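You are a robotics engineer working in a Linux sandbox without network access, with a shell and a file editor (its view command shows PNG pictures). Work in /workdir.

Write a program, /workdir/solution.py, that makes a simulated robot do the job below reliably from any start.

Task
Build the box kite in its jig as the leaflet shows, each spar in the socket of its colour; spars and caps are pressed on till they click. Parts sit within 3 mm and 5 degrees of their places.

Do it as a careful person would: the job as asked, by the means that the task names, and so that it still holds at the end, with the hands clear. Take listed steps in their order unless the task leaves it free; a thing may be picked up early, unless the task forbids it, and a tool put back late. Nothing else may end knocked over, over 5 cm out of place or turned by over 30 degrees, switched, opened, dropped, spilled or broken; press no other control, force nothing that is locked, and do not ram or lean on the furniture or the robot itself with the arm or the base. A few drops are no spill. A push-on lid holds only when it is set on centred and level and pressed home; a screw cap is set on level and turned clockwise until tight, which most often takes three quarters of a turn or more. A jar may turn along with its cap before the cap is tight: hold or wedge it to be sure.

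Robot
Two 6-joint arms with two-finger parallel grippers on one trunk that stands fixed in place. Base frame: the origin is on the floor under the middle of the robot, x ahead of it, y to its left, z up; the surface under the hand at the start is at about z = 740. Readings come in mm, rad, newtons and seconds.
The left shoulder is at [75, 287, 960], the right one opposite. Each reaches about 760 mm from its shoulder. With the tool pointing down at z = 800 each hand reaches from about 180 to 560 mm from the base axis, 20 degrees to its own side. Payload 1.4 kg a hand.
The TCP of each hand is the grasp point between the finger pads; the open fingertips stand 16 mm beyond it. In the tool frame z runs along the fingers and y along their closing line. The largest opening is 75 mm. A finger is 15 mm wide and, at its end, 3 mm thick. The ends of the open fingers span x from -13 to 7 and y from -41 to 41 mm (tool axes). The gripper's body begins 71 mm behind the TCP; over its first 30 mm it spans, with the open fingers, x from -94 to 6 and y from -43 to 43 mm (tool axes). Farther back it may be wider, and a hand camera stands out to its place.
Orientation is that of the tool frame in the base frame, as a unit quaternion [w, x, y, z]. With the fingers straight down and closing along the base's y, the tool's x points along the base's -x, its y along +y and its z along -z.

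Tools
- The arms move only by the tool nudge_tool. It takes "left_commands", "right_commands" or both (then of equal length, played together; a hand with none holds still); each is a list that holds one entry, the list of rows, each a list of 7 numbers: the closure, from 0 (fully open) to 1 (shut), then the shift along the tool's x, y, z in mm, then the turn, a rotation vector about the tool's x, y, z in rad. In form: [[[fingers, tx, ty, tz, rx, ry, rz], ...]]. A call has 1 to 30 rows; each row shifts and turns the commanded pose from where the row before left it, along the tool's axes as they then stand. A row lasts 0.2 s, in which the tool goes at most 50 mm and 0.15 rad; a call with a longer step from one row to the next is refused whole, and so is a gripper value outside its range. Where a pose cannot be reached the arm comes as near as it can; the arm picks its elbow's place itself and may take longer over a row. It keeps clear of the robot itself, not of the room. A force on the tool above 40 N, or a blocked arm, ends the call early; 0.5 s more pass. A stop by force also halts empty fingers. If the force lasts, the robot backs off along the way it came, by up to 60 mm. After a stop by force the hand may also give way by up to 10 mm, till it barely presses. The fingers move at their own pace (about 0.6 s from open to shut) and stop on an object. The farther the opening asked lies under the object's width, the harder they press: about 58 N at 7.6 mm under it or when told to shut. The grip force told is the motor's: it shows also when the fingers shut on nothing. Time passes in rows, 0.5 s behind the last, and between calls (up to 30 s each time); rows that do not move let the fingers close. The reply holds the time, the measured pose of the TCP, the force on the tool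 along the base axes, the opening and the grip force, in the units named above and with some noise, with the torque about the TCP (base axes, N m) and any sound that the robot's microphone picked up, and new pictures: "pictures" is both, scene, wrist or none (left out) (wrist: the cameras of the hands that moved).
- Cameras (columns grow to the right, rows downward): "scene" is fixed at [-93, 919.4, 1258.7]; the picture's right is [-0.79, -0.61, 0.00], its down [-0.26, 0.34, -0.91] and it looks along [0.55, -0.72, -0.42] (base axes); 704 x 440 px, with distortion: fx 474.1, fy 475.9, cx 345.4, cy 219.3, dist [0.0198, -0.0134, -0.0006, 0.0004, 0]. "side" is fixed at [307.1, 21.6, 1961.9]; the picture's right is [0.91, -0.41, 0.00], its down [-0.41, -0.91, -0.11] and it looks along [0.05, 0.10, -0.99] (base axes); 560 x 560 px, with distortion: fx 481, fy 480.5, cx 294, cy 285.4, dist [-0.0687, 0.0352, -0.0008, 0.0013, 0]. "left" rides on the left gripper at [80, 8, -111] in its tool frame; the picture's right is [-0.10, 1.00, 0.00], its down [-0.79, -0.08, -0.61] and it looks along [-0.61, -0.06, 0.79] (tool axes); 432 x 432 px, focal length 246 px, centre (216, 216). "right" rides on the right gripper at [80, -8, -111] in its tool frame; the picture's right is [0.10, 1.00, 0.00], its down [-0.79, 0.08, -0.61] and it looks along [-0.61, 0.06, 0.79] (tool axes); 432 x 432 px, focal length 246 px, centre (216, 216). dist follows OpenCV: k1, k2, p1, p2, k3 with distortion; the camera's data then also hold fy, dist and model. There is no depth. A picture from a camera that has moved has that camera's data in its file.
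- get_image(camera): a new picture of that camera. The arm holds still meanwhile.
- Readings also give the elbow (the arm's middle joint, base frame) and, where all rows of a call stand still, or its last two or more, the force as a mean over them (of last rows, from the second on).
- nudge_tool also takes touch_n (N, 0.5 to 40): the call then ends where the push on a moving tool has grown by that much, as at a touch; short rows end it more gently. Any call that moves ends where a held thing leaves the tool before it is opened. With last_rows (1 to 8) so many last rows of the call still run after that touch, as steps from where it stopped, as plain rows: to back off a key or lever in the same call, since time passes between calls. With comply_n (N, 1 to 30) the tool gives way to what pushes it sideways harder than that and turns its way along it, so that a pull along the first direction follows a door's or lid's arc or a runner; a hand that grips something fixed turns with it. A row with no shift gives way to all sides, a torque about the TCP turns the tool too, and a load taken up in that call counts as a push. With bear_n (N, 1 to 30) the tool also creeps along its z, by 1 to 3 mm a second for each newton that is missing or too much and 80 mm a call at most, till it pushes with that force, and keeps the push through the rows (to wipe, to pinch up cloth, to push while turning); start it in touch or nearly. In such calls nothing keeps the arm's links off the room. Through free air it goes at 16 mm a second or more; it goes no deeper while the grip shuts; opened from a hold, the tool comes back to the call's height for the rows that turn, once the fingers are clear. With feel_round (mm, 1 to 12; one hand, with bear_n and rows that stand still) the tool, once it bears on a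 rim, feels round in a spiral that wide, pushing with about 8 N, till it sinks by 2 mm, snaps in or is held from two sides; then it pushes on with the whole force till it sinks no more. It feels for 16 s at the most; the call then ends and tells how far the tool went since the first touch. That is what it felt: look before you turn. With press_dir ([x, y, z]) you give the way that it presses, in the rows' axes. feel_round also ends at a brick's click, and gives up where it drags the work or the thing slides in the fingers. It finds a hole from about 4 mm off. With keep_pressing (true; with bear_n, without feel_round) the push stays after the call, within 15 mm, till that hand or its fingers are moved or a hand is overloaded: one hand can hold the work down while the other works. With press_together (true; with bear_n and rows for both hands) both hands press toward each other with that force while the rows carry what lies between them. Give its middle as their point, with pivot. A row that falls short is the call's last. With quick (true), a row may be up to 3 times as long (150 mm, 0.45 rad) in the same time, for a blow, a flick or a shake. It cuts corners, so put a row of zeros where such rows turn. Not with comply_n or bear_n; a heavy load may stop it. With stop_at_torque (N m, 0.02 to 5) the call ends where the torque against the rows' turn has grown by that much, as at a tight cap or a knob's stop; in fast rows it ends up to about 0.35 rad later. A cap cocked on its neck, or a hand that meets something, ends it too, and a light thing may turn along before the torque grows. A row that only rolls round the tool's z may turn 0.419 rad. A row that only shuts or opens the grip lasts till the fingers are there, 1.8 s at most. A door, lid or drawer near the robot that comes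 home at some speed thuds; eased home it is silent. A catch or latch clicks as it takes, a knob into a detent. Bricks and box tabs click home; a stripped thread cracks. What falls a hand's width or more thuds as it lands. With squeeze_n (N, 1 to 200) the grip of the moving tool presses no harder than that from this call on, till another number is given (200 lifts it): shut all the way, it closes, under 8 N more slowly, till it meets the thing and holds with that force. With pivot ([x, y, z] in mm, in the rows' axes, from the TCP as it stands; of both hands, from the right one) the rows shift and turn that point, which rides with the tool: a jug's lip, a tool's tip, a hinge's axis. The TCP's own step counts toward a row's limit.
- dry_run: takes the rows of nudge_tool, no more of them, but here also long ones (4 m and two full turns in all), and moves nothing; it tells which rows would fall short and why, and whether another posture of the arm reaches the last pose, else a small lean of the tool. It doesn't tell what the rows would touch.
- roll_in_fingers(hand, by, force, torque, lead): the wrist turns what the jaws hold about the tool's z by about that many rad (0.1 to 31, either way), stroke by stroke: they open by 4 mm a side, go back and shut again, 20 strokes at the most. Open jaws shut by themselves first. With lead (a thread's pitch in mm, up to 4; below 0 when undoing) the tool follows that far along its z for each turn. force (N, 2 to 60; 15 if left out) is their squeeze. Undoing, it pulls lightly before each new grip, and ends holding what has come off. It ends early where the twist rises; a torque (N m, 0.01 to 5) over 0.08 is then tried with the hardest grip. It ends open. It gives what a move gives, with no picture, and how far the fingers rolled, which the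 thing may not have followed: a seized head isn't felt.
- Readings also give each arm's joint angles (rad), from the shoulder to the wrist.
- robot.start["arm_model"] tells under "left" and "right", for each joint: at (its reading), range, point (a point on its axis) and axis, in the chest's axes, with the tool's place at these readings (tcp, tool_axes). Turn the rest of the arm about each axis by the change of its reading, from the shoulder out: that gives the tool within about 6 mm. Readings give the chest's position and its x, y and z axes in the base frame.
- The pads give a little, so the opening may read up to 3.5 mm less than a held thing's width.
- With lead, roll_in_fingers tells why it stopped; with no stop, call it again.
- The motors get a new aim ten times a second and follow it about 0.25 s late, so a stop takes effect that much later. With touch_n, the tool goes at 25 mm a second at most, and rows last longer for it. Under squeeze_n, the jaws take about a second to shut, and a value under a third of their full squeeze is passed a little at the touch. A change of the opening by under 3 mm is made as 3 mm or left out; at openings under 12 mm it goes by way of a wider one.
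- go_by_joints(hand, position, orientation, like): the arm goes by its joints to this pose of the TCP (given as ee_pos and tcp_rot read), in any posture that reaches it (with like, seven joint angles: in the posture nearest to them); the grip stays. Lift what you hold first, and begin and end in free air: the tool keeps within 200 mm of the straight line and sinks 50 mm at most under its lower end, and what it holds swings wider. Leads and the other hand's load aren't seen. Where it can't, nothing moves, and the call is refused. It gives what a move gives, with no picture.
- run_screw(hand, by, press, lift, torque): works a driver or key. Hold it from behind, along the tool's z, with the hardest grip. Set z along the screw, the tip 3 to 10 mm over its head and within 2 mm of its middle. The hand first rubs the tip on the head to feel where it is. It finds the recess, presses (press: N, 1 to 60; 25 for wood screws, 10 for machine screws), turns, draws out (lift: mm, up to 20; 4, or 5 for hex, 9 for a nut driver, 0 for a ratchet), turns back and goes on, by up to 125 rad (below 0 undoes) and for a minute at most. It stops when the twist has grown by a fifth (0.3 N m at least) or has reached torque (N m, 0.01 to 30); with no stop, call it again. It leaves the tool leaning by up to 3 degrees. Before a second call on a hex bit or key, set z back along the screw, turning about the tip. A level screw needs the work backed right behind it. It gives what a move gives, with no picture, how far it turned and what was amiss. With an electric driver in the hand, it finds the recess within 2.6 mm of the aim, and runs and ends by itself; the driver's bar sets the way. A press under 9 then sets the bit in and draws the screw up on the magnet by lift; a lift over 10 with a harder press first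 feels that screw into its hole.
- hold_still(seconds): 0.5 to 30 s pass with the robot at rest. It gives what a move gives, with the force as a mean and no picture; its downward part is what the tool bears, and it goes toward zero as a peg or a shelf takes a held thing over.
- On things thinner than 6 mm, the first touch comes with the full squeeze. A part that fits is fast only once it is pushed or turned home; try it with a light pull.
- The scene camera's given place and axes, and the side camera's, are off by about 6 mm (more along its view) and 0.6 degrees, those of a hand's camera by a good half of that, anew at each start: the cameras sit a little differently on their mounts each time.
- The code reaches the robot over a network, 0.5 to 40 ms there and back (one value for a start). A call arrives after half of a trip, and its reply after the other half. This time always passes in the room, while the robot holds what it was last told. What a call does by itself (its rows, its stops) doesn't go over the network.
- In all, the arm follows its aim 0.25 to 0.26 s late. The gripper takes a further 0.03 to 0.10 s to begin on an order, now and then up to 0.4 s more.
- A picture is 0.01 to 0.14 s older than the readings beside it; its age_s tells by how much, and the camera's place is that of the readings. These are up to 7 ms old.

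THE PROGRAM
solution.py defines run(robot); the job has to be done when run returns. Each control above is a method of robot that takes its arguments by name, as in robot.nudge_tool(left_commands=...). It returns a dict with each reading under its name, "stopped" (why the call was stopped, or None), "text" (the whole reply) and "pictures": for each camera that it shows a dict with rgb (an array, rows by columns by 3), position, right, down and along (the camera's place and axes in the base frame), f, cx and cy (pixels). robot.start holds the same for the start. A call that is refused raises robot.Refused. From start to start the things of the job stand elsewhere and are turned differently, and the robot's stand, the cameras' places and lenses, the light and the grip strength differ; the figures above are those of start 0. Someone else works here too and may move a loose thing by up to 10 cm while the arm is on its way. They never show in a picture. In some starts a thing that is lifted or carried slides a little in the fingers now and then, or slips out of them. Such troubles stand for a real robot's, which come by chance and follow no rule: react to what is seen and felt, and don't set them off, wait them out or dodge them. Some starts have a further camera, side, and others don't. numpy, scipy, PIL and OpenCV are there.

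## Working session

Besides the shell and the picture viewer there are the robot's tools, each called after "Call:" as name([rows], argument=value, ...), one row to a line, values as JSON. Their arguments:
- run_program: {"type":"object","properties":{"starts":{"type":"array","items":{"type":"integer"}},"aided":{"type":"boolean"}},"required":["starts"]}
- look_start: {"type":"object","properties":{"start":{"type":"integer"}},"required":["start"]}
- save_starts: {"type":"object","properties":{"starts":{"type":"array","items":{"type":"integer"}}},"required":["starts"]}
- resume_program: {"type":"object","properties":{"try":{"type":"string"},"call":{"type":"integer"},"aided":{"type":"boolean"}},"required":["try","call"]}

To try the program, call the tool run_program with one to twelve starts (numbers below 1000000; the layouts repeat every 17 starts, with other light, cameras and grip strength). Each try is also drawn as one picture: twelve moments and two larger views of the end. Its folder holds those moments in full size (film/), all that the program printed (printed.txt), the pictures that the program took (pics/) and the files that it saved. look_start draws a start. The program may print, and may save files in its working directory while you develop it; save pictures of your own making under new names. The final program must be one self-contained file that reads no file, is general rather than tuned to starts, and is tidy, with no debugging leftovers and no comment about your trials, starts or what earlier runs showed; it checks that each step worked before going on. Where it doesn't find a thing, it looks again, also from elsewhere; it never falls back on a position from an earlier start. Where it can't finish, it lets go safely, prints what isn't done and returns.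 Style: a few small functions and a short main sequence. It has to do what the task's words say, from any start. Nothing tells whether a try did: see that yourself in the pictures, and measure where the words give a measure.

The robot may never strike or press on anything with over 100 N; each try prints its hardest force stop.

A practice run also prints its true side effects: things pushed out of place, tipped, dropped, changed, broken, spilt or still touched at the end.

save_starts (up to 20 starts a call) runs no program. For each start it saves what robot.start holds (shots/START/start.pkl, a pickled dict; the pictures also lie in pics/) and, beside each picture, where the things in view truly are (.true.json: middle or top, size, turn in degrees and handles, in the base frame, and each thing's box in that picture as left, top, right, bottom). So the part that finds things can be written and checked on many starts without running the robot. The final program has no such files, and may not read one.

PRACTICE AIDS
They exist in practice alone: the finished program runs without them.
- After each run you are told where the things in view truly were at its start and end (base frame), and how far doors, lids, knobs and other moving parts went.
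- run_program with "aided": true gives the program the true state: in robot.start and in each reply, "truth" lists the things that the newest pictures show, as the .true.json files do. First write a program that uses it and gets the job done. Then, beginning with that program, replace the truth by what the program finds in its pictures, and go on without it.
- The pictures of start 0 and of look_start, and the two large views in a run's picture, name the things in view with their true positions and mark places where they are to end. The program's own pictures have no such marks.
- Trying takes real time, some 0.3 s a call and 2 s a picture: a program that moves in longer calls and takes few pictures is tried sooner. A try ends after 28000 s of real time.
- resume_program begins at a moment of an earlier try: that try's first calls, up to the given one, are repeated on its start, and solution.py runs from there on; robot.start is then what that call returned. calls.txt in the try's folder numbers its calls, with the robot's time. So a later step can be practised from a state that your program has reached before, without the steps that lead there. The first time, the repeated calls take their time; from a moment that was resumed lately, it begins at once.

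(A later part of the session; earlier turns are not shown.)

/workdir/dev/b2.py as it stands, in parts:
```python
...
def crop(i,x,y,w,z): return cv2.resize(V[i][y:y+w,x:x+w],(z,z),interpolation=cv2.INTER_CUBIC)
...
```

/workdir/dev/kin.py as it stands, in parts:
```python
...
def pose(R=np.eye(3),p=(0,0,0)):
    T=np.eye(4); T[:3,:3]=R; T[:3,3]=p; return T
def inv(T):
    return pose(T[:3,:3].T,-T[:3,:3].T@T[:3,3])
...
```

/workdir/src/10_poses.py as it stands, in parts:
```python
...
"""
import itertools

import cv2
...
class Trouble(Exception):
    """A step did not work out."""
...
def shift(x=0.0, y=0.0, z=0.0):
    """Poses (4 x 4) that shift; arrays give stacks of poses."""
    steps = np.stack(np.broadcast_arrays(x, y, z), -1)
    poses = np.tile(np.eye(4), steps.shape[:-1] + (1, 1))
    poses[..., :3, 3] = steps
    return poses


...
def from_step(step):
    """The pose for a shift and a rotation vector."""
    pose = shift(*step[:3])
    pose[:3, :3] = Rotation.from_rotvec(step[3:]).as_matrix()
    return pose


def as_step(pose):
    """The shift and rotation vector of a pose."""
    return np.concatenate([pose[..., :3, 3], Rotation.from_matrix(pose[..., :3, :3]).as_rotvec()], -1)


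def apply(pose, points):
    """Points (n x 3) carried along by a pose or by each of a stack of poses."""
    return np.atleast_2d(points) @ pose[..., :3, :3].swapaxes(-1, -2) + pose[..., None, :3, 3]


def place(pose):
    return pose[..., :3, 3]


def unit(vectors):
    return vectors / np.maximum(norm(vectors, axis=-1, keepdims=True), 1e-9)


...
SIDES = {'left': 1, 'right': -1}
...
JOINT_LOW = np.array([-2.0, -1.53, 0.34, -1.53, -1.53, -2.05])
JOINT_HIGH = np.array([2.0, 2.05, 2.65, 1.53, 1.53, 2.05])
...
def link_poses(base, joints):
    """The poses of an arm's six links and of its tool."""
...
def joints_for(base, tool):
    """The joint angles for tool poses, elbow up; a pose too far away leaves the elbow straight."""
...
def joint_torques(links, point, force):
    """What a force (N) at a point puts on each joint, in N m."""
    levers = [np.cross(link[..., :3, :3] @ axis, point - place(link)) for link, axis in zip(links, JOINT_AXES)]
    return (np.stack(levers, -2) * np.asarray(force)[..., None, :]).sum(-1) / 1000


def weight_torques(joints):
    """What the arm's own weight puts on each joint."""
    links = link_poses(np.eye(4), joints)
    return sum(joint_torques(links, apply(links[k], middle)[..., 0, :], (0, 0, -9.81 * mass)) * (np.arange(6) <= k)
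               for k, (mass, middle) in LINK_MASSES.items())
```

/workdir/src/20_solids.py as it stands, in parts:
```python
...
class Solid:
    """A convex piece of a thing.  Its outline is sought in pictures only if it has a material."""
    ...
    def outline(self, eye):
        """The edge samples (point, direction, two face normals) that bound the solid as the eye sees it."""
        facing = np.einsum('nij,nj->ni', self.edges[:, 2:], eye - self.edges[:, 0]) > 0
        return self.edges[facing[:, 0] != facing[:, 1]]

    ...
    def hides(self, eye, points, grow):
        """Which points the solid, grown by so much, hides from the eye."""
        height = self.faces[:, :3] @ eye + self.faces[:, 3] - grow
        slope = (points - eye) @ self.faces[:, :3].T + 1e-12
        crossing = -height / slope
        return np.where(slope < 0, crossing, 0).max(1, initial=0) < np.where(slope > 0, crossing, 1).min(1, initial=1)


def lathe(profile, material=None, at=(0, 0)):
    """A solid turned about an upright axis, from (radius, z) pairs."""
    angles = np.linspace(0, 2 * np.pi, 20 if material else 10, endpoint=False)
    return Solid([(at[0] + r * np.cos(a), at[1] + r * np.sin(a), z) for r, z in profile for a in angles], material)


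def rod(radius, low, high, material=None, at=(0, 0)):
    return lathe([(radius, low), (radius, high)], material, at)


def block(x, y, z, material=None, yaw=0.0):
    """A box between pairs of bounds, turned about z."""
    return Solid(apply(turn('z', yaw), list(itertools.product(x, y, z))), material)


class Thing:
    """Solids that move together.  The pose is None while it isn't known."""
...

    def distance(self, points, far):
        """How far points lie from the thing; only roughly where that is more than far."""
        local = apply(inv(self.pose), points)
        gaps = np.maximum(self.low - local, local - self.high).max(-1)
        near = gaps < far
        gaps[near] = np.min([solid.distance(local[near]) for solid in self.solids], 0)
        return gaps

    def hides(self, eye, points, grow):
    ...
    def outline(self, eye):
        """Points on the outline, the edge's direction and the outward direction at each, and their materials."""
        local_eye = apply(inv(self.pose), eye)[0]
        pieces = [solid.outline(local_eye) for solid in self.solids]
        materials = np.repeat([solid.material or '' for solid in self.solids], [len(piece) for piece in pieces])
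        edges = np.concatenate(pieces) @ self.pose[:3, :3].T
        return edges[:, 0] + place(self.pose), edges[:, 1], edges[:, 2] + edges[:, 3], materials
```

View /workdir/pics/b2.png

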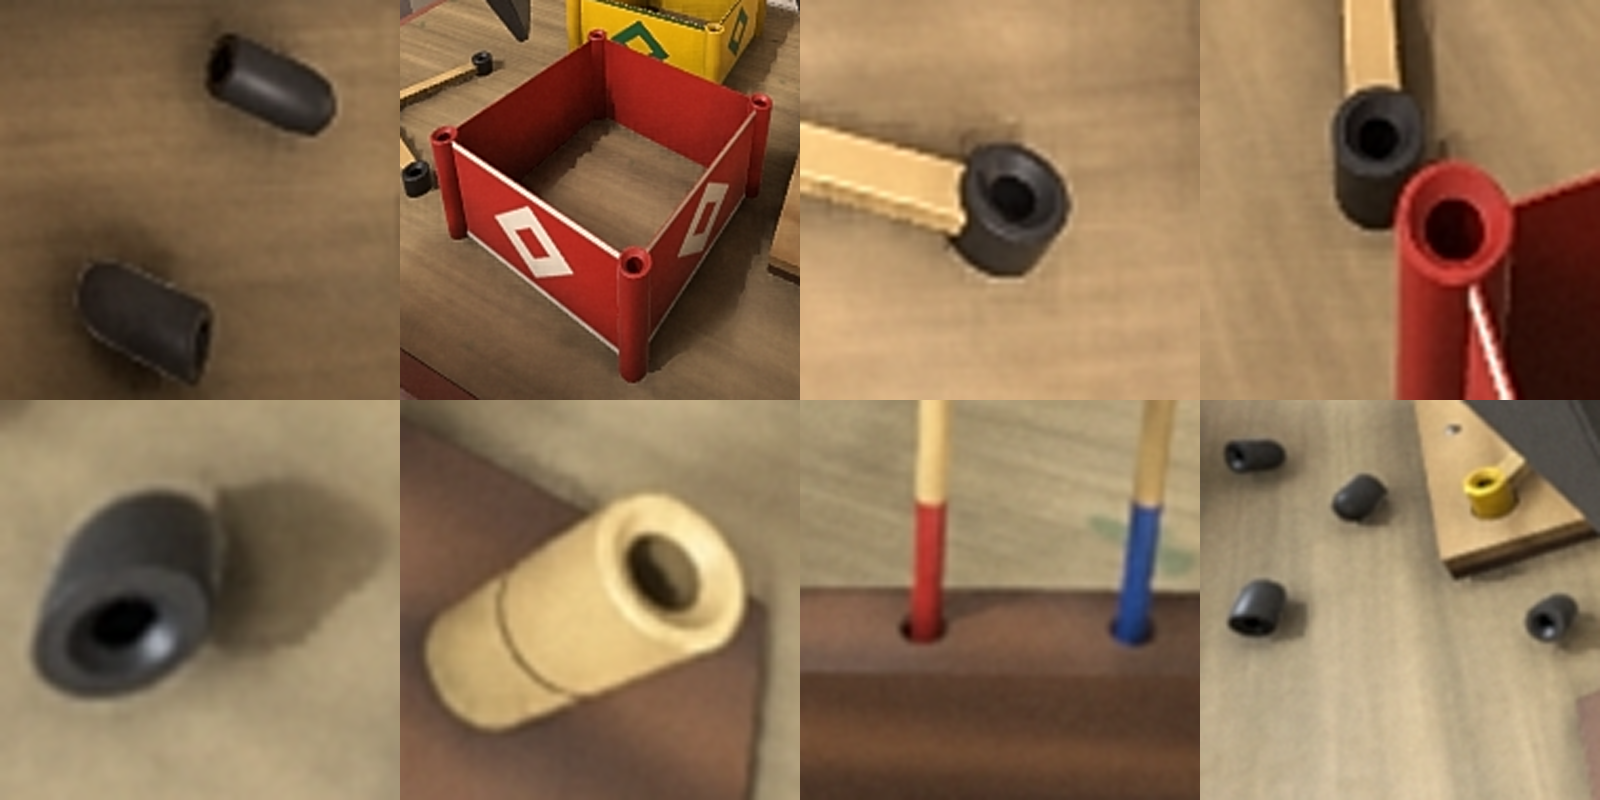

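```bash
cd /workdir/src && python3 - <<'E'
s=open('10_poses.py').read().replace("import itertools\n","import copy\nimport itertools\n");open('10_poses.py','w').write(s)
s=open('20_solids.py').read().replace('''    def distance(self, points, far):''','''    def at(self, pose):
        """A copy of the thing in another pose."""
        twin = copy.copy(self)
        twin.pose = pose
        return twin

    def distance(self, points, far):''');open('20_solids.py','w').write(s)
E
cat > 30_shapes.py <<'E'
# ---------------------------------------------------------------- the kit and the hands
# A part's origin is the middle of the end that goes on first, with z up as in the finished kite.
# The jig's origin lies between the mouths of the four sockets.

TABLE_Z, SOCKET_Z, SOCKET_DEPTH = 740.0, 770.0, 18.0
CORNERS = {'red': (-65, 65), 'blue': (65, 65), 'green': (65, -65), 'yellow': (-65, -65)}
HEIGHTS = {'spar': 257.0, 'cell': 75.0, 'tube': 60.0, 'cross': 16.0, 'cap': 21.0}
QUARTERS = np.arange(4) * np.pi / 2


def cross_bars(low, high):
    return [block((9, 85), (-4.85, 4.85), (low, high), 'pale', yaw + np.pi / 4) for yaw in QUARTERS]


def jig_solids():
    return ([rod(8.33, -16, 0, colour, at) for colour, at in CORNERS.items()] + cross_bars(-10.1, -4)
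            + [rod(10.45, -12, -1.8, 'black'), block((-90.1, 90.1), (-90.1, 90.1), (-14.7, -14.6), 'board'),
               block((-89, 89), (-89, 89), (-30, -15))])


def spar_solids(colour):
    return [lathe([(2.5, 0), (3.5, 2), (3.5, 24)], 'pale'), rod(3.75, 24, 70, colour), rod(3.5, 70, 197, 'pale'),
            rod(3.75, 197, 243, colour), lathe([(3.5, 243), (3.5, 255), (2.5, 257)], 'pale')]


def cell_solids(colour):
    return ([rod(6.5, 0, 75, colour, at) for at in CORNERS.values()]
            + [block((64.4, 65.6), (-59, 59), (3, 72), colour, yaw) for yaw in QUARTERS])


def tube_solids(_):
    return [rod(6.5, 0, 60, 'pale')]


def cross_solids(_):
    return [rod(8, 0, 16, 'black', at) for at in CORNERS.values()] + [rod(10.45, 3, 13, 'black')] + cross_bars(5, 11)


def cap_solids(_):
    return [lathe([(7.2, 0), (7.8, 0.8), (7.8, 15), (6.5, 18.2), (4, 20.3), (1, 21)], 'black')]


def finger_piece(*sections):
    """Part of a finger from sections: z, back x, front x, thickness at the back and at the front."""
    return Solid([corner for z, back, front, thin, thick in sections
                  for corner in ((back, 0, z), (back, thin, z), (front, 0, z), (front, thick, z))], 'black')


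def limb(a, b, radius):
    """A rounded bar, and a row of balls (middle, radius) that fills it."""
    ways = unit(np.array([way for way in itertools.product((-1, 0, 1), repeat=3) if any(way)]))
    count = int(np.ceil(norm(np.subtract(b, a)) / max(radius, 4))) + 1
    return Solid(np.vstack([a + radius * ways, b + radius * ways])), np.c_[np.linspace(a, b, count), [radius] * count]


FINGER_SECTIONS = [(16, -6, 5, 1.0, 2.5), (12, -9.6, 7, 1.2, 3.5), (-10, -28.2, 7, 1.5, 6.8), (-27, -43, 7, 1.7, 14.2)]
FINGER = Thing('finger', [finger_piece(*FINGER_SECTIONS[:3]), finger_piece(*FINGER_SECTIONS[2:]),
                          finger_piece(FINGER_SECTIONS[3], (-45, -94, 7, 3, 21.2), (-55, -94, 7, 10, 24.8))])
FINGER_BALLS = np.vstack([limb(*bar)[1] for bar in (
    ((5, 1.5, 14), (5, 4, -12), 2), ((0, 1.5, 14), (-10, 3, -12), 2), ((-5, 1.5, 14), (-42, 1.5, -28), 2),
    ((-42, 3, -32), (-90, 4, -48), 4), ((2, 5, -14), (1, 19, -52), 6), ((-15, 5, -20), (-40, 10, -48), 6))])
PALM = Thing('palm', [block((-94, 8), (-50, 50), (-82, -53))])
# link, the ends of a bar in the link's frame, its radius
LIMBS = [(1, (0, 0, 0), (0, 0, 264), 45), (2, (0, 0, 0), (-60, 0, 60), 45), (2, (-60, 0, 60), (-60, 0, 245), 38),
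         (3, (0, 0, 0), (0, 0, 74), 36), (3, (-30, 0, 74), (-62, 0, 74), 36), (5, (0, 0, 10), (0, 0, 75), 34),
         (6, (-20, 0, -120), (75, 0, -120), 12), (6, (84, -8, -117), (84, 8, -117), 16)]
PALM_BALLS = np.vstack([limb((x, -39, -68), (x, 39, -68), 15)[1] for x in np.linspace(-82, -5, 5)])
E
cat > 40_seeing.py <<'E'
# ---------------------------------------------------------------- seeing

# log(R/G), log(G/B) and log brightness against the table's: the mean and the spread of each
MATERIALS = {
    'red': ((1.45, 0.0, -0.3), (0.45, 0.35, 1.5)), 'yellow': ((0.2, 1.6, 0.1), (0.15, 0.55, 1.2)),
    'green': ((-0.8, 0.65, -0.4), (0.35, 0.3, 1.2)), 'blue': ((-0.5, -0.8, -0.5), (0.3, 0.3, 1.2)),
    'black': ((0.0, 0.0, -1.1), (0.13, 0.16, 0.7)), 'pale': ((0.17, 0.45, 0.4), (0.08, 0.15, 0.3)),
    'board': ((0.25, 0.47, 0.1), (0.08, 0.13, 0.35)), 'table': ((0.15, 0.35, 0.0), (0.08, 0.13, 0.6)),
    'dark': ((0.42, 0.3, -0.45), (0.1, 0.15, 0.5)), 'paper': ((0.02, 0.05, 0.6), (0.06, 0.08, 0.45))}


def likeness(tones, material):
    """How much tones look like a material, from 0 to 1."""
    mean, spread = MATERIALS[material]
    return np.exp(-0.5 * (((tones - np.float32(mean)) / np.float32(spread))**2).sum(-1))


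def sample(image, pixels, how=cv2.INTER_LINEAR):
    return cv2.remap(image, pixels.astype(np.float32), None, how)


class View:
    """A hand camera's picture, with how the arms and the things stood when it was taken."""

    def __init__(self, arm, picture, arms):
        self.arm, self.rgb = arm, picture['rgb']
        self.focal, self.centre = picture['f'], np.array([picture['cx'], picture['cy']]) - 0.5
        self.stances = {each: (each.reading, each.play, each.gap) for each in arms}
        self.lab = cv2.cvtColor(self.rgb.astype(np.float32) / 255, cv2.COLOR_RGB2Lab)
        self.refresh()

    def refresh(self):
        """Works out again all that depends on the arms' calibration."""
        joints = {arm: arm.true_joints(reading, play) for arm, (reading, play, _) in self.stances.items()}
        self.robot = [piece for arm in joints for piece in arm.body(joints[arm], self.stances[arm][2], arm is self.arm)]
        self.tool = link_poses(self.arm.base, joints[self.arm])[-1]
        self.camera = self.tool @ self.arm.mount
        red, green, blue = np.moveaxis(np.log(self.rgb / self.arm.cast + 6, dtype=np.float32), -1, 0)
        self.tones = np.stack([red - green, green - blue, (red + green + blue) / 3], -1)
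        mean, spread = MATERIALS['table']
        wood = (abs(self.tones[..., :2] - mean[:2]) < spread[:2]).all(-1) & (self.tones[..., 2] > 3.7)
        self.tones[..., 2] -= np.percentile(self.tones[..., 2][wood], 60) if wood.sum() > 2000 else 4.8

    def project(self, points):
        local = apply(inv(self.camera), points)
        return local[:, :2] / np.maximum(local[:, 2:], 1e-3) * self.focal + self.centre

    def sees(self, points, things):
        """Which points are in the picture and hidden neither by the robot nor by these things."""
        pixels = self.project(points)
        seen = ((pixels > 3) & (pixels < np.array(self.rgb.shape[1::-1]) - 4)).all(1)
        for thing, grow in [(piece, 1.5) for piece in self.robot] + [(thing, 0.4) for thing in things]:
            seen[seen] = ~thing.hides(place(self.camera), points[seen], grow)
        return seen

    def edges(self, thing, others, reach, slide):
        """Looks across the thing's visible outline, slid by some pixels, for edges of its colours.

        Gives the points, their outward directions in the picture, and rows of offsets with a score for each.
        """
        eye = place(self.camera)
        points, along, outward, materials = thing.outline(eye)
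        seen = self.sees(points + 1.5 * unit(eye - points), others) & ~thing.hides(eye, points, -0.15)
        points, along, outward, materials = points[seen], along[seen], outward[seen], materials[seen]
        steps = np.arange(-reach - 2, reach + 2.1, 0.5)
        if not len(points):
            return points, np.zeros((0, 2)), np.zeros((0, len(steps) - 8)), np.zeros((0, len(steps) - 8))
        pixels = self.project(points)
        lengthwise = unit(self.project(points + 0.1 * along) - pixels)
        across = lengthwise[:, ::-1] * (1, -1)
        across *= np.sign(((self.project(points + 0.1 * outward) - pixels) * across).sum(1))[:, None]
        lines = (pixels + slide)[:, None] + steps[:, None] * across[:, None]
        lab, tones = (sum(sample(image, lines + k * lengthwise[:, None], cv2.INTER_CUBIC) for k in (-1, 0, 1)) / 3
                      for image in (self.lab, self.tones))
        slope = norm((lab[:, 4:] + lab[:, 3:-1] - lab[:, 1:-3] - lab[:, :-4]) * (0.3, 0.5, 0.5), axis=2)
        before, here, after = slope[:, 1:-3], slope[:, 2:-2], slope[:, 3:-1]
        like = np.zeros(tones.shape[:2])
        for material in set(materials):
            like[materials == material] = likeness(tones[materials == material], material)
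        inside, outside = np.maximum(like[:, :-8], like[:, 1:-7]), like[:, 8:]
        scores = (here > before) * (here >= after) * np.clip((here - 1.5) / 6, 0, 1)
        scores *= 0.05 + 0.95 * np.sqrt(inside) * inside / (inside + outside + 0.02)
        offsets = steps[4:-4] + np.clip(0.25 * (before - after) / np.minimum(before - 2 * here + after, -1e-6), -1, 1)
        return points, across, offsets, scores

    def pull(self, points, across):
        """How many pixels along `across` each point's image goes for a millimetre along x, y and z."""
        local = apply(inv(self.camera), points)
        ways = np.c_[across, -(across * local[:, :2]).sum(1) / local[:, 2]] * self.focal / local[:, 2:]
        return ways @ self.camera[:3, :3].T


def fit(doubts, views, scene, reach=8.0, slack=0.7):
    """Moves things till their outlines lie on the edges in the views.

    A doubt is a thing, a frame, and how far the thing may be off along and round that frame's axes.  Each view
    may be off by `slack` pixels.  Each thing gets its `support`, the share of its outline that was found, `sighted`,
    the number of outline points in view, and its `doubt`, the covariance that is left in that frame.
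    """
    starts = [thing.pose for thing, _, _ in doubts]
    scale = np.concatenate([spread for _, _, spread in doubts]
                           + [(each, each, 0.2) for each in np.broadcast_to(slack, len(views))])
    first, state = 6 * len(doubts), np.zeros(len(scale))
    for span in [span for span in (reach, reach / 2, reach / 4) if span > 2] + [2.0]:
        rows = []
        for (i, (thing, frame, _)), (j, view) in itertools.product(enumerate(doubts), enumerate(views)):
            own = slice(first + 3 * j, first + 3 * j + 3)
            *slide, swell = state[own] * scale[own]
            points, across, offsets, scores = view.edges(thing, [t for t in scene if t is not thing], span, slide)
            pull = view.pull(points, across)
            effect = np.zeros((len(points), len(scale)))
            effect[:, 6 * i:6 * i + 3] = pull @ frame[:3, :3]
            effect[:, 6 * i + 3:6 * i + 6] = np.cross(points - place(frame), pull) @ frame[:3, :3]
            effect[:, own] = np.c_[across, np.ones(len(points))]
            rows.append((effect * scale, offsets - swell, scores, np.full(len(points), i)))
        effect, offsets, scores, owner = map(np.concatenate, zip(*rows))
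        change = np.zeros(len(scale))
        for width in np.geomspace(span / 2, max(span / 6, 0.6), 10):
            votes = scores * np.exp(-0.5 * ((offsets - (effect @ change)[:, None]) / width)**2)
            found = votes.sum(1) + 1e-9
            weighted = effect.T * found / (found + 0.3) / width**2
            information = weighted @ effect + np.eye(len(scale))
            change = np.linalg.solve(information, weighted @ ((votes * offsets).sum(1) / found) - state)
        state += change
        for i, (thing, frame, _) in enumerate(doubts):
            own = slice(6 * i, 6 * i + 6)
            thing.pose = frame @ from_step(state[own] * scale[own]) @ inv(frame) @ starts[i]
            thing.sighted = (owner == i).sum()
            thing.support = np.minimum(2.5 * found[owner == i], 1).sum() / (thing.sighted + 3)
            thing.doubt = (inv(information) * np.outer(scale, scale))[own, own]
E
cat > 50_arm.py <<'E'
# ---------------------------------------------------------------- an arm

CAMERA_MOUNTS = {'left': (80.3, 8.37, -111.8, -0.4967, -0.5475, 1.6015),
                 'right': (80.8, -6.6, -110.7, -0.534, -0.484, 1.4153)}
OPEN = 75.0
STIFFNESS = np.array([80, 80, 80, 10, 10, 10.0])               # N m a rad
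FRICTION = np.array([5, 13, 11, 9, 8, 8]) / 1000               # how far a joint trails its command
PLAY = np.array([2.4, 0.5, 0.2, 0.2, 1.2, 0.7]) / 1000         # how far a link trails its motor
SAG = np.array([1.2, 0.7, 2.0, 1.2, 10, 0]) / 1000             # rad a N m


class Arm:
    """An arm with what is known of its errors.  `joints` are the links' true angles, `reading` the motors'."""

    def __init__(self, robot, side):
        self.robot, self.side = robot, side
        self.given_base = self.base = shift(60, 300 * SIDES[side], 960)
        self.mount = from_step(CAMERA_MOUNTS[side])
        self.offsets, self.sag, self.cast = np.zeros(6), SAG, np.ones(3)
        self.reading = self.told_joints(robot.start['arm_model'][side]['at'])
        self.command = link_poses(self.given_base, self.reading)[-1]
        self.play, self.drag, self.trim = np.zeros(6), np.zeros(6), np.zeros(6)
        self.aim, self.opening, self.load, self.grip = self.reading, OPEN, None, None
        limbs = [(link, *limb(*bar)) for link, *bar in LIMBS]
        self.limbs = [(link, Thing(side + ' arm', [solid])) for link, solid, _ in limbs]
        self.limb_balls = [(link, balls) for link, _, balls in limbs] + [(6, PALM_BALLS)]
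        self.note(robot.start)

    def told_joints(self, angles):
        sign = SIDES[self.side]
        return np.array([-sign * angles[0], angles[1], angles[3], angles[4], sign * (angles[5] - np.pi / 2),
                         sign * angles[6]])

    def note(self, reply):
        """Takes in the readings of a reply."""
        tool = shift(*reply[self.side + '_ee_pos'])
        tool[:3, :3] = Rotation.from_quat(np.roll(reply[self.side + '_tcp_rot'], -1)).as_matrix()
        reading = joints_for(self.given_base, tool)
        self.play = np.clip(self.play + (reading - self.reading) / PLAY, -1, 1)
        self.reading, self.gap, self.reply = reading, reply[self.side + '_finger_gap'], reply

    def true_joints(self, reading, play):
        return reading + self.offsets + self.sag * weight_torques(reading) - PLAY * play

    def motor_joints(self, joints):
        return joints - self.offsets - self.sag * weight_torques(joints - self.offsets)

    @property
    def joints(self):
        return self.true_joints(self.reading, self.play)

    @property
    def tool(self):
        return link_poses(self.base, self.joints)[-1]

    def reach(self, tools):
        """The joint angles for tool poses, and how far these stay inside the joints' ranges."""
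        joints = joints_for(self.base, tools)
        motors = joints - self.offsets
        return joints, np.minimum(motors - JOINT_LOW, JOINT_HIGH - motors).min(-1)

    def body(self, joints, gap, hand_only=False):
        """The arm as things that hide others and stand in the way."""
        links = link_poses(self.base, joints)
        hand = [FINGER.at(links[-1] @ np.diag([1, sign, 1, 1]) @ shift(y=gap / 2)) for sign in (1, -1)]
        return hand + [PALM.at(links[-1])] + [thing.at(links[link]) for link, thing in self.limbs if not hand_only]

    def balls(self, joints, gap):
        """The middles and radii of balls that fill the arm."""
        fingers = [(6, (FINGER_BALLS + (0, gap / 2, 0, 0)) * (1, sign, 1, 1)) for sign in (1, -1)]
        links, groups = link_poses(self.base, joints), fingers + self.limb_balls
        return (np.concatenate([apply(links[link], balls[:, :3]) for link, balls in groups], -2),
                np.concatenate([balls[:, 3] for _, balls in groups]))

    def follow(self, path, forces=(0, 0, 0), **options):
        """Goes through rows of joint angles, leading each joint by its friction and pushing with the forces."""
        path = np.array(path)
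        links = link_poses(self.base, path)
        leads = joint_torques(links, place(links[-1]), forces) / STIFFNESS + self.trim
        commands = []
        for aim, lead in zip(self.motor_joints(path), leads):
            self.drag, self.aim = np.clip(self.drag + (aim - self.aim) / 0.001, -1, 1), aim
            commands.append(np.clip(aim + lead + (FRICTION + PLAY) * self.drag, JOINT_LOW - 0.005, JOINT_HIGH + 0.005))
        return self.send(link_poses(self.given_base, np.array(commands))[-1], **options)

    def send(self, tools, pictures='none', **options):
        """Sends commanded tool poses as rows.  Gives the text of the replies."""
        rows, text = [], ''
        for tool in tools:
            step = as_step(inv(self.command) @ tool)
            count = int(max(norm(step[:3]) / 48, norm(step[3:]) / 0.14)) + 1
            for between in [self.command @ from_step(step * (k + 1) / count) for k in range(count)]:
                rows.append([float(1 - self.opening / OPEN), *as_step(inv(self.command) @ between).tolist()])
                self.command = between
        for first in range(0, len(rows), 30):
            self.note(self.robot.nudge_tool(**{self.side + '_commands': [rows[first:first + 30]]}, **options,
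                                            pictures=pictures if first + 30 >= len(rows) else 'none'))
            text += self.reply['text']
            if self.reply['stopped'] or 'out of reach' in self.reply['text']:
                print('STOP', self.reply['stopped'], self.reply['text'][-400:])
                self.command, self.aim = link_poses(self.given_base, self.reading)[-1], self.reading
                raise Trouble('the %s arm was stopped' % self.side)
        return text
E
cat > /workdir/dev/lib.py <<'E'
import glob,pickle,sys,time,json,os
for _f in sorted(glob.glob('/workdir/src/[0-8]*.py')): exec(compile(open(_f).read(),_f,'exec'))
np.set_printoptions(precision=2,suppress=True,linewidth=200)
class Fake:
    def __init__(s,start): s.start=start
def draw(view,things,z=2,scene=(),crop=None,flip=True,size=None):
    pts=[]
    for t in things:
        eye=place(view.camera);P=t.outline(eye)[0]
        if not len(P): continue
        P=P[~t.hides(eye,P,-.15)];ok=view.sees(P+1.5*unit(eye-P),[o for o in scene if o is not t and o.name!=t.name])
        pts+=[(u,o) for u,o in zip(view.project(P),ok)]
    x0,y0,w=0,0,432
    if crop is not None:
        c=view.project(crop[0])[0];w=crop[1];x0,y0=c[0]-w/2,c[1]-w/2
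    if size: z=size/w
    n=int(round(w*z))
    im=cv2.warpAffine(view.rgb,np.array([[z,0,(.5-x0)*z-.5],[0,z,(.5-y0)*z-.5]]),(n,n),flags=cv2.INTER_CUBIC)
    for u,o in pts:
        if abs(u).max()<3000: cv2.circle(im,tuple(int(round(v)) for v in (u-(x0,y0)+.5)*z-.5),0 if z<3 else 1,(0,255,255) if o else (255,0,255),-1)
    return im[::-1,::-1].copy() if flip else im
def sheet(ims,name,cols=4):
    ims=list(ims);ims+=[ims[0]*0]*(-len(ims)%cols)
    cv2.imwrite('/workdir/pics/'+name+'.png',np.vstack([np.hstack(ims[i:i+cols]) for i in range(0,len(ims),cols)])[...,::-1])
E
cat > /workdir/dev/b3.py <<'E'
from lib import *
ims=[]
for s in (0,1,2):
  r=pickle.load(open(f'../shots/{s}/start.pkl','rb'));arms=[Arm(Fake(r),x) for x in SIDES]
  for a in arms:
    v=View(a,r['pictures'][a.side],[a]);b=v.robot;v.robot=[]
    P=Thing('p',[Solid(PALM.solids[0].corners,'black')],b[2].pose)
    ims.append(draw(v,b[:2]+[P],1.5))
sheet(ims,'b3',3)
E
cd /workdir/dev && python3 b3.py
```

```text
(no output)
```

View /workdir/pics/b3.png

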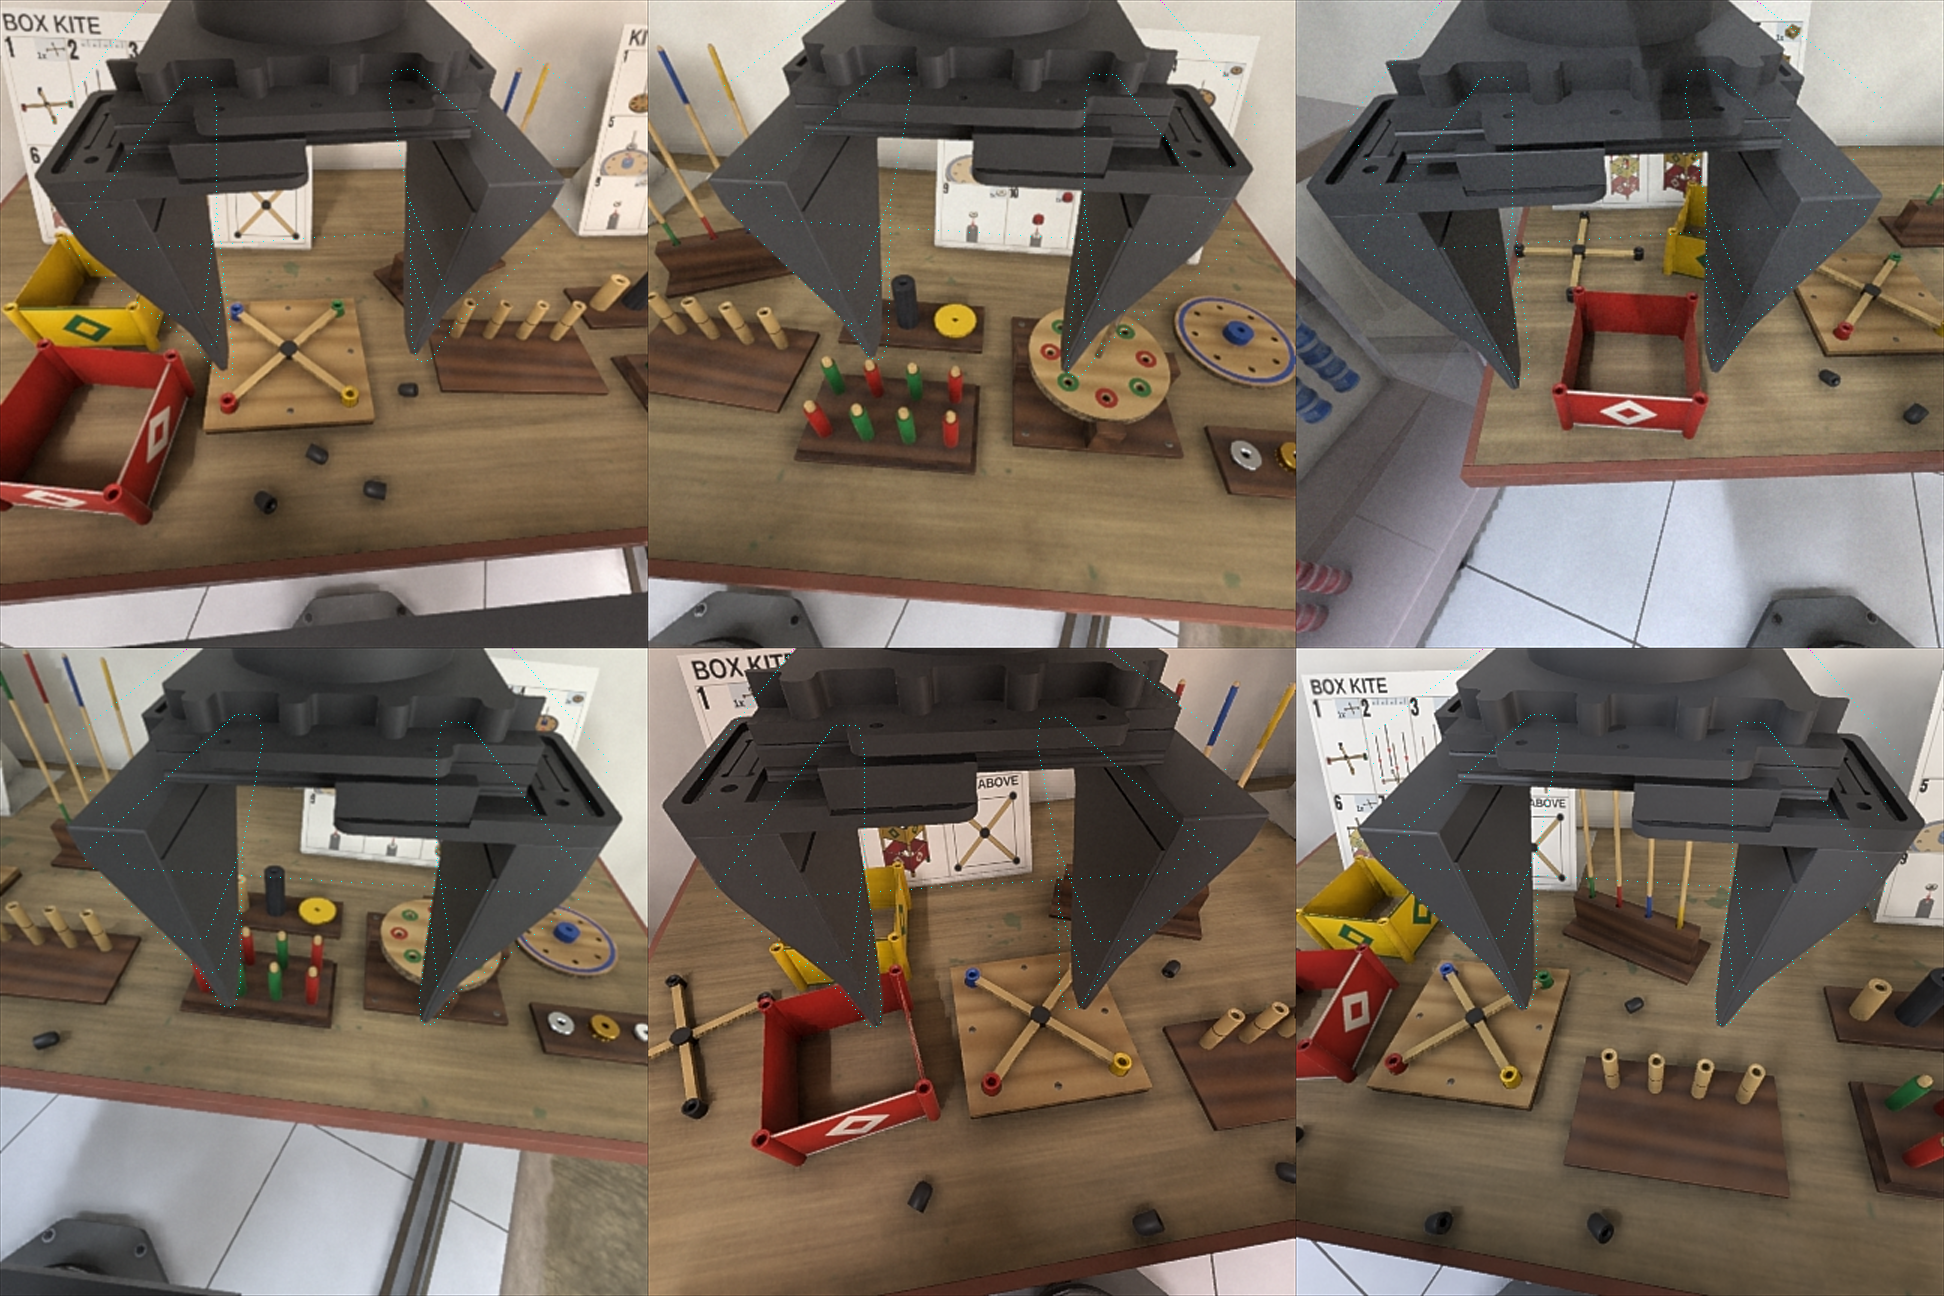

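Call:
save_starts(starts=[18,19,20,21,22,23,24,25,26,27,28,29,30,31,32,33,34,35,36,37])

```text
shots/18: start.pkl, pics/000_scene.true.json, pics/000_right.true.json, pics/000_left.true.json, pics/000_side.true.json
shots/19: start.pkl, pics/000_scene.true.json, pics/000_right.true.json, pics/000_left.true.json, pics/000_side.true.json
shots/20: start.pkl, pics/000_scene.true.json, pics/000_right.true.json, pics/000_left.true.json, pics/000_side.true.json
shots/21: start.pkl, pics/000_scene.true.json, pics/000_right.true.json, pics/000_left.true.json, pics/000_side.true.json
shots/22: start.pkl, pics/000_scene.true.json, pics/000_right.true.json, pics/000_left.true.json, pics/000_side.true.json
shots/23: start.pkl, pics/000_scene.true.json, pics/000_right.true.json, pics/000_left.true.json, pics/000_side.true.json
shots/24: start.pkl, pics/000_scene.true.json, pics/000_right.true.json, pics/000_left.true.json, pics/000_side.true.json
shots/25: start.pkl, pics/000_scene.true.json, pics/000_right.true.json, pics/000_left.true.json, pics/000_side.true.json
shots/26: start.pkl, pics/000_scene.true.json, pics/000_right.true.json, pics/000_left.true.json, pics/000_side.true.json
shots/27: start.pkl, pics/000_scene.true.json, pics/000_right.true.json, pics/000_left.true.json, pics/000_side.true.json
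shots/28: start.pkl, pics/000_scene.true.json, pics/000_right.true.json, pics/000_left.true.json, pics/000_side.true.json
shots/29: start.pkl, pics/000_scene.true.json, pics/000_right.true.json, pics/000_left.true.json, pics/000_side.true.json
shots/30: start.pkl, pics/000_scene.true.json, pics/000_right.true.json, pics/000_left.true.json, pics/000_side.true.json
shots/31: start.pkl, pics/000_scene.true.json, pics/000_right.true.json, pics/000_left.true.json, pics/000_side.true.json
shots/32: start.pkl, pics/000_scene.true.json, pics/000_right.true.json, pics/000_left.true.json, pics/000_side.true.json
shots/33: start.pkl, pics/000_scene.true.json, pics/000_right.true.json, pics/000_left.true.json, pics/000_side.true.json
shots/34: start.pkl, pics/000_scene.true.json, pics/000_right.true.json, pics/000_left.true.json, pics/000_side.true.json
shots/35: start.pkl, pics/000_scene.true.json, pics/000_right.true.json, pics/000_left.true.json, pics/000_side.true.json
shots/36: start.pkl, pics/000_scene.true.json, pics/000_right.true.json, pics/000_left.true.json, pics/000_side.true.json
shots/37: start.pkl, pics/000_scene.true.json, pics/000_right.true.json, pics/000_left.true.json, pics/000_side.true.json
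```

Call:
save_starts(starts=[38,39,40,41,42,43,44,45,46,47,48,49,50,51,52,53,54,55,56,57])

```text
shots/38: start.pkl, pics/000_scene.true.json, pics/000_right.true.json, pics/000_left.true.json, pics/000_side.true.json
shots/39: start.pkl, pics/000_scene.true.json, pics/000_right.true.json, pics/000_left.true.json, pics/000_side.true.json
shots/40: start.pkl, pics/000_scene.true.json, pics/000_right.true.json, pics/000_left.true.json, pics/000_side.true.json
shots/41: start.pkl, pics/000_scene.true.json, pics/000_right.true.json, pics/000_left.true.json, pics/000_side.true.json
shots/42: start.pkl, pics/000_scene.true.json, pics/000_right.true.json, pics/000_left.true.json, pics/000_side.true.json
shots/43: start.pkl, pics/000_scene.true.json, pics/000_right.true.json, pics/000_left.true.json, pics/000_side.true.json
shots/44: start.pkl, pics/000_scene.true.json, pics/000_right.true.json, pics/000_left.true.json, pics/000_side.true.json
shots/45: start.pkl, pics/000_scene.true.json, pics/000_right.true.json, pics/000_left.true.json, pics/000_side.true.json
shots/46: start.pkl, pics/000_scene.true.json, pics/000_right.true.json, pics/000_left.true.json, pics/000_side.true.json
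shots/47: start.pkl, pics/000_scene.true.json, pics/000_right.true.json, pics/000_left.true.json, pics/000_side.true.json
shots/48: start.pkl, pics/000_scene.true.json, pics/000_right.true.json, pics/000_left.true.json, pics/000_side.true.json
shots/49: start.pkl, pics/000_scene.true.json, pics/000_right.true.json, pics/000_left.true.json, pics/000_side.true.json
shots/50: start.pkl, pics/000_scene.true.json, pics/000_right.true.json, pics/000_left.true.json, pics/000_side.true.json
shots/51: start.pkl, pics/000_scene.true.json, pics/000_right.true.json, pics/000_left.true.json, pics/000_side.true.json
shots/52: start.pkl, pics/000_scene.true.json, pics/000_right.true.json, pics/000_left.true.json, pics/000_side.true.json
shots/53: start.pkl, pics/000_scene.true.json, pics/000_right.true.json, pics/000_left.true.json, pics/000_side.true.json
shots/54: start.pkl, pics/000_scene.true.json, pics/000_right.true.json, pics/000_left.true.json, pics/000_side.true.json
shots/55: start.pkl, pics/000_scene.true.json, pics/000_right.true.json, pics/000_left.true.json, pics/000_side.true.json
shots/56: start.pkl, pics/000_scene.true.json, pics/000_right.true.json, pics/000_left.true.json, pics/000_side.true.json
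shots/57: start.pkl, pics/000_scene.true.json, pics/000_right.true.json, pics/000_left.true.json, pics/000_side.true.json
```

```bash
cd /workdir/dev && cat >> lib.py <<'E'
def marks(view,thing,scene,reach=2.0,slide=(0,0),least=.3):
    P,n,o,s=view.edges(thing,[t for t in scene if t is not thing],reach,slide)
    if not len(P): return P,n,np.zeros(0,int)
    w=s*np.exp(-.5*(o/reach)**2);i=w.argmax(1);r=np.arange(len(P));k=w[r,i]>least
    q=view.project(P)+o[r,i][:,None]*n;L=apply(inv(thing.pose),P)
    return P[k],q[k],np.array([abs(x.distance(L)) for x in thing.solids]).argmin(0)[k]
def hull_gap(uv,q):
    h=uv[cv2.convexHull(uv.astype(np.float32),returnPoints=False)[:,0]];e=np.roll(h,-1,0)-h;k=norm(e,axis=1)>1e-3;h,e=h[k],e[k];n=unit(e[:,::-1]*(1,-1));n*=np.sign(((h-h.mean(0))*n).sum(1))[:,None]
    return (q@n.T-(h*n).sum(1)).max(1)
def outline_gap(view,corners,pose,q,idx):
    r=np.zeros(len(q))
    for k in set(idx): r[idx==k]=hull_gap(view.project(apply(pose,corners[k])),q[idx==k])
    return r
E
cat > b4.py <<'E'
from lib import *
# z, back, front, recess, thick
S=np.array([(16,-6,4.5,0,2.5),(12,-9.6,7,0,3.5),(-10,-28.2,7,0.3,6.8),(-27,-43,7,.5,14.2),(-54,-70,7,2,24.8),(-68,-90,7,4,24.8)],float)
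def piece(secs): return np.array([c for z,b,f,r,t in secs for c in((b,r,z),(b,r+1.2,z),(f,0,z),(f,t,z))])
def corners(S,gap): return [(piece(S[a:b])+(0,gap/2,0))*(1,s,1) for s in(1,-1) for a,b in((0,3),(2,4),(3,6))]
PALM=Thing('palm',[Solid([(x,y,z) for y in(-66,66) for x,z in((9,-82),(9,-63),(-94,-63),(-94,-82))])])
V=[]
for s in sorted(map(int,os.listdir('../shots'))):
  r=pickle.load(open(f'../shots/{s}/start.pkl','rb'))
  for x in SIDES:
    a=Arm(Fake(r),x);v=View(a,r['pictures'][x],[a]);c=np.median(v.rgb[360:420,170:260].reshape(-1,3).astype(float),0);c=v.rgb[360:420,170:260].mean((0,1));a.cast=c/c.mean();v.refresh();v.robot=[];v.s=s;V.append(v);v.D=np.eye(4);v.has_side='side' in r['pictures']
print('side cams',np.mean([v.has_side for v in V]),'gap',np.mean([v.arm.gap for v in V]),np.std([v.arm.gap for v in V]),'cast',np.mean([v.arm.cast for v in V],0),np.std([v.arm.cast for v in V],0))
S0=S.copy()
for it in range(4):
    F=Thing('f',[Solid(c,'black') for c in corners(S,75)])
    for v in V:
        v.t=F.at(v.tool@v.D);sc=[PALM.at(v.t.pose)]
        fit([(v.t,v.tool@v.arm.mount,[3,3,3,.006,.006,.006])],[v],sc,24 if it==0 else 4,0.01)
        v.D=inv(v.tool)@v.t.pose;_,v.q,v.i=marks(v,v.t,[PALM.at(v.t.pose)])
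    E=np.array([as_step(v.D) for v in V]);print('tcp',E.mean(0)*[1,1,1,57,57,57],E.std(0)*[1,1,1,57,57,57],np.sort([v.t.support for v in V])[[0,1,5,50]])
    sg=np.array([[.5,1,1,.3,1],[1,1,.01,.3,1],[2,1,.01,.3,1],[.1,1,.01,1,1],[2,5,.01,2,1],[.1,5,.01,3,1]])
    def res(y): 
        C=corners(S0+y.reshape(S.shape)*sg,75)
        return np.r_[np.concatenate([outline_gap(v,C,v.t.pose@inv(from_step(E.mean(0))),v.q,v.i) for v in V[::2]+V[1::4]])*.3,y]
    o=least_squares(res,((S-S0)/sg).ravel(),loss='soft_l1',f_scale=.2,max_nfev=4,diff_step=None);S=S0+o.x.reshape(S.shape)*sg
    print(np.median(abs(o.fun))/.3*1.48,S.round(2).tolist())
    for v in V: v.D=v.D@inv(from_step(E.mean(0)))
E=np.array([as_step(inv(v.arm.mount)@v.D@v.arm.mount) for v in V]);print('cam',E.std(0)*[1,1,1,57,57,57],E[::2].mean(0),E[1::2].mean(0))
sheet([draw(v,[v.t],1.5,[PALM.at(v.t.pose)]) for v in sorted(V,key=lambda v:v.t.support)[:3]],'b3',3)
E
time python3 b4.py
```

```text
side cams 1.0 gap 74.9982456140351 0.07606836276728972 cast [1.03 0.99 0.98] [0.04 0.01 0.04]
tcp [-0.43  1.04 -1.14 -0.04 -0.05 -0.02] [2.97 1.89 3.28 0.17 0.17 0.18] [0.42 0.43 0.45 0.49]
2.2422848787686473 [[17.07, -7.62, 4.44, 0.72, 2.5], [12.11, -9.32, 7.0, 0.05, 2.39], [-8.91, -29.73, 7.0, 0.5, 6.17], [-27.04, -43.35, 7.0, 0.95, 13.12], [-53.7, -69.86, 7.0, 2.1, 23.85], [-68.0, -90.03, 7.0, 3.96, 22.45]]
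tcp [ 0.45  1.03 -0.92 -0.04  0.07 -0.04] [2.99 1.89 3.59 0.2  0.22 0.19] [0.43 0.44 0.47 0.52]
2.178056893953957 [[17.82, -9.12, 3.86, 1.06, 2.39], [12.3, -10.3, 7.0, 0.55, 3.34], [-7.09, -30.94, 7.0, 1.11, 5.62], [-26.92, -42.45, 7.0, 0.75, 12.75], [-53.13, -69.73, 7.0, 2.3, 23.78], [-68.0, -89.95, 7.0, 4.15, 23.59]]
tcp [ 0.19  1.04 -0.66 -0.05 -0.28 -0.03] [3.   1.92 3.62 0.22 0.26 0.24] [0.42 0.46 0.47 0.52]
2.1735860096775905 [[19.02, -12.32, 3.09, 1.89, 2.67], [10.87, -7.84, 7.0, 1.83, 3.61], [-6.13, -32.46, 7.0, 1.71, 5.37], [-26.82, -41.9, 7.0, 0.6, 12.54], [-49.23, -69.51, 7.0, 2.67, 22.63], [-68.0, -90.05, 7.0, 3.93, 24.8]]
tcp [ 0.19  1.02 -0.28 -0.05  0.08 -0.05] [3.02 1.95 3.71 0.27 0.32 0.31] [0.4  0.43 0.44 0.49]
2.1608926213328776 [[19.66, -15.59, 2.72, 2.75, 2.74], [10.65, -8.84, 7.0, 1.52, 3.85], [-4.0, -34.35, 7.0, 2.44, 4.93], [-26.65, -41.07, 7.0, 0.5, 12.35], [-50.62, -69.94, 7.0, 2.19, 23.09], [-68.0, -89.98, 7.0, 4.03, 25.05]]
cam [1.7  1.97 4.3  0.32 0.33 0.24] [-0.08  0.43 -0.37  0.   -0.   -0.  ] [ 0.1  -0.42  0.43 -0.    0.    0.  ]
real	0m42.009s
user	0m42.253s
sys	0m1.264s
```

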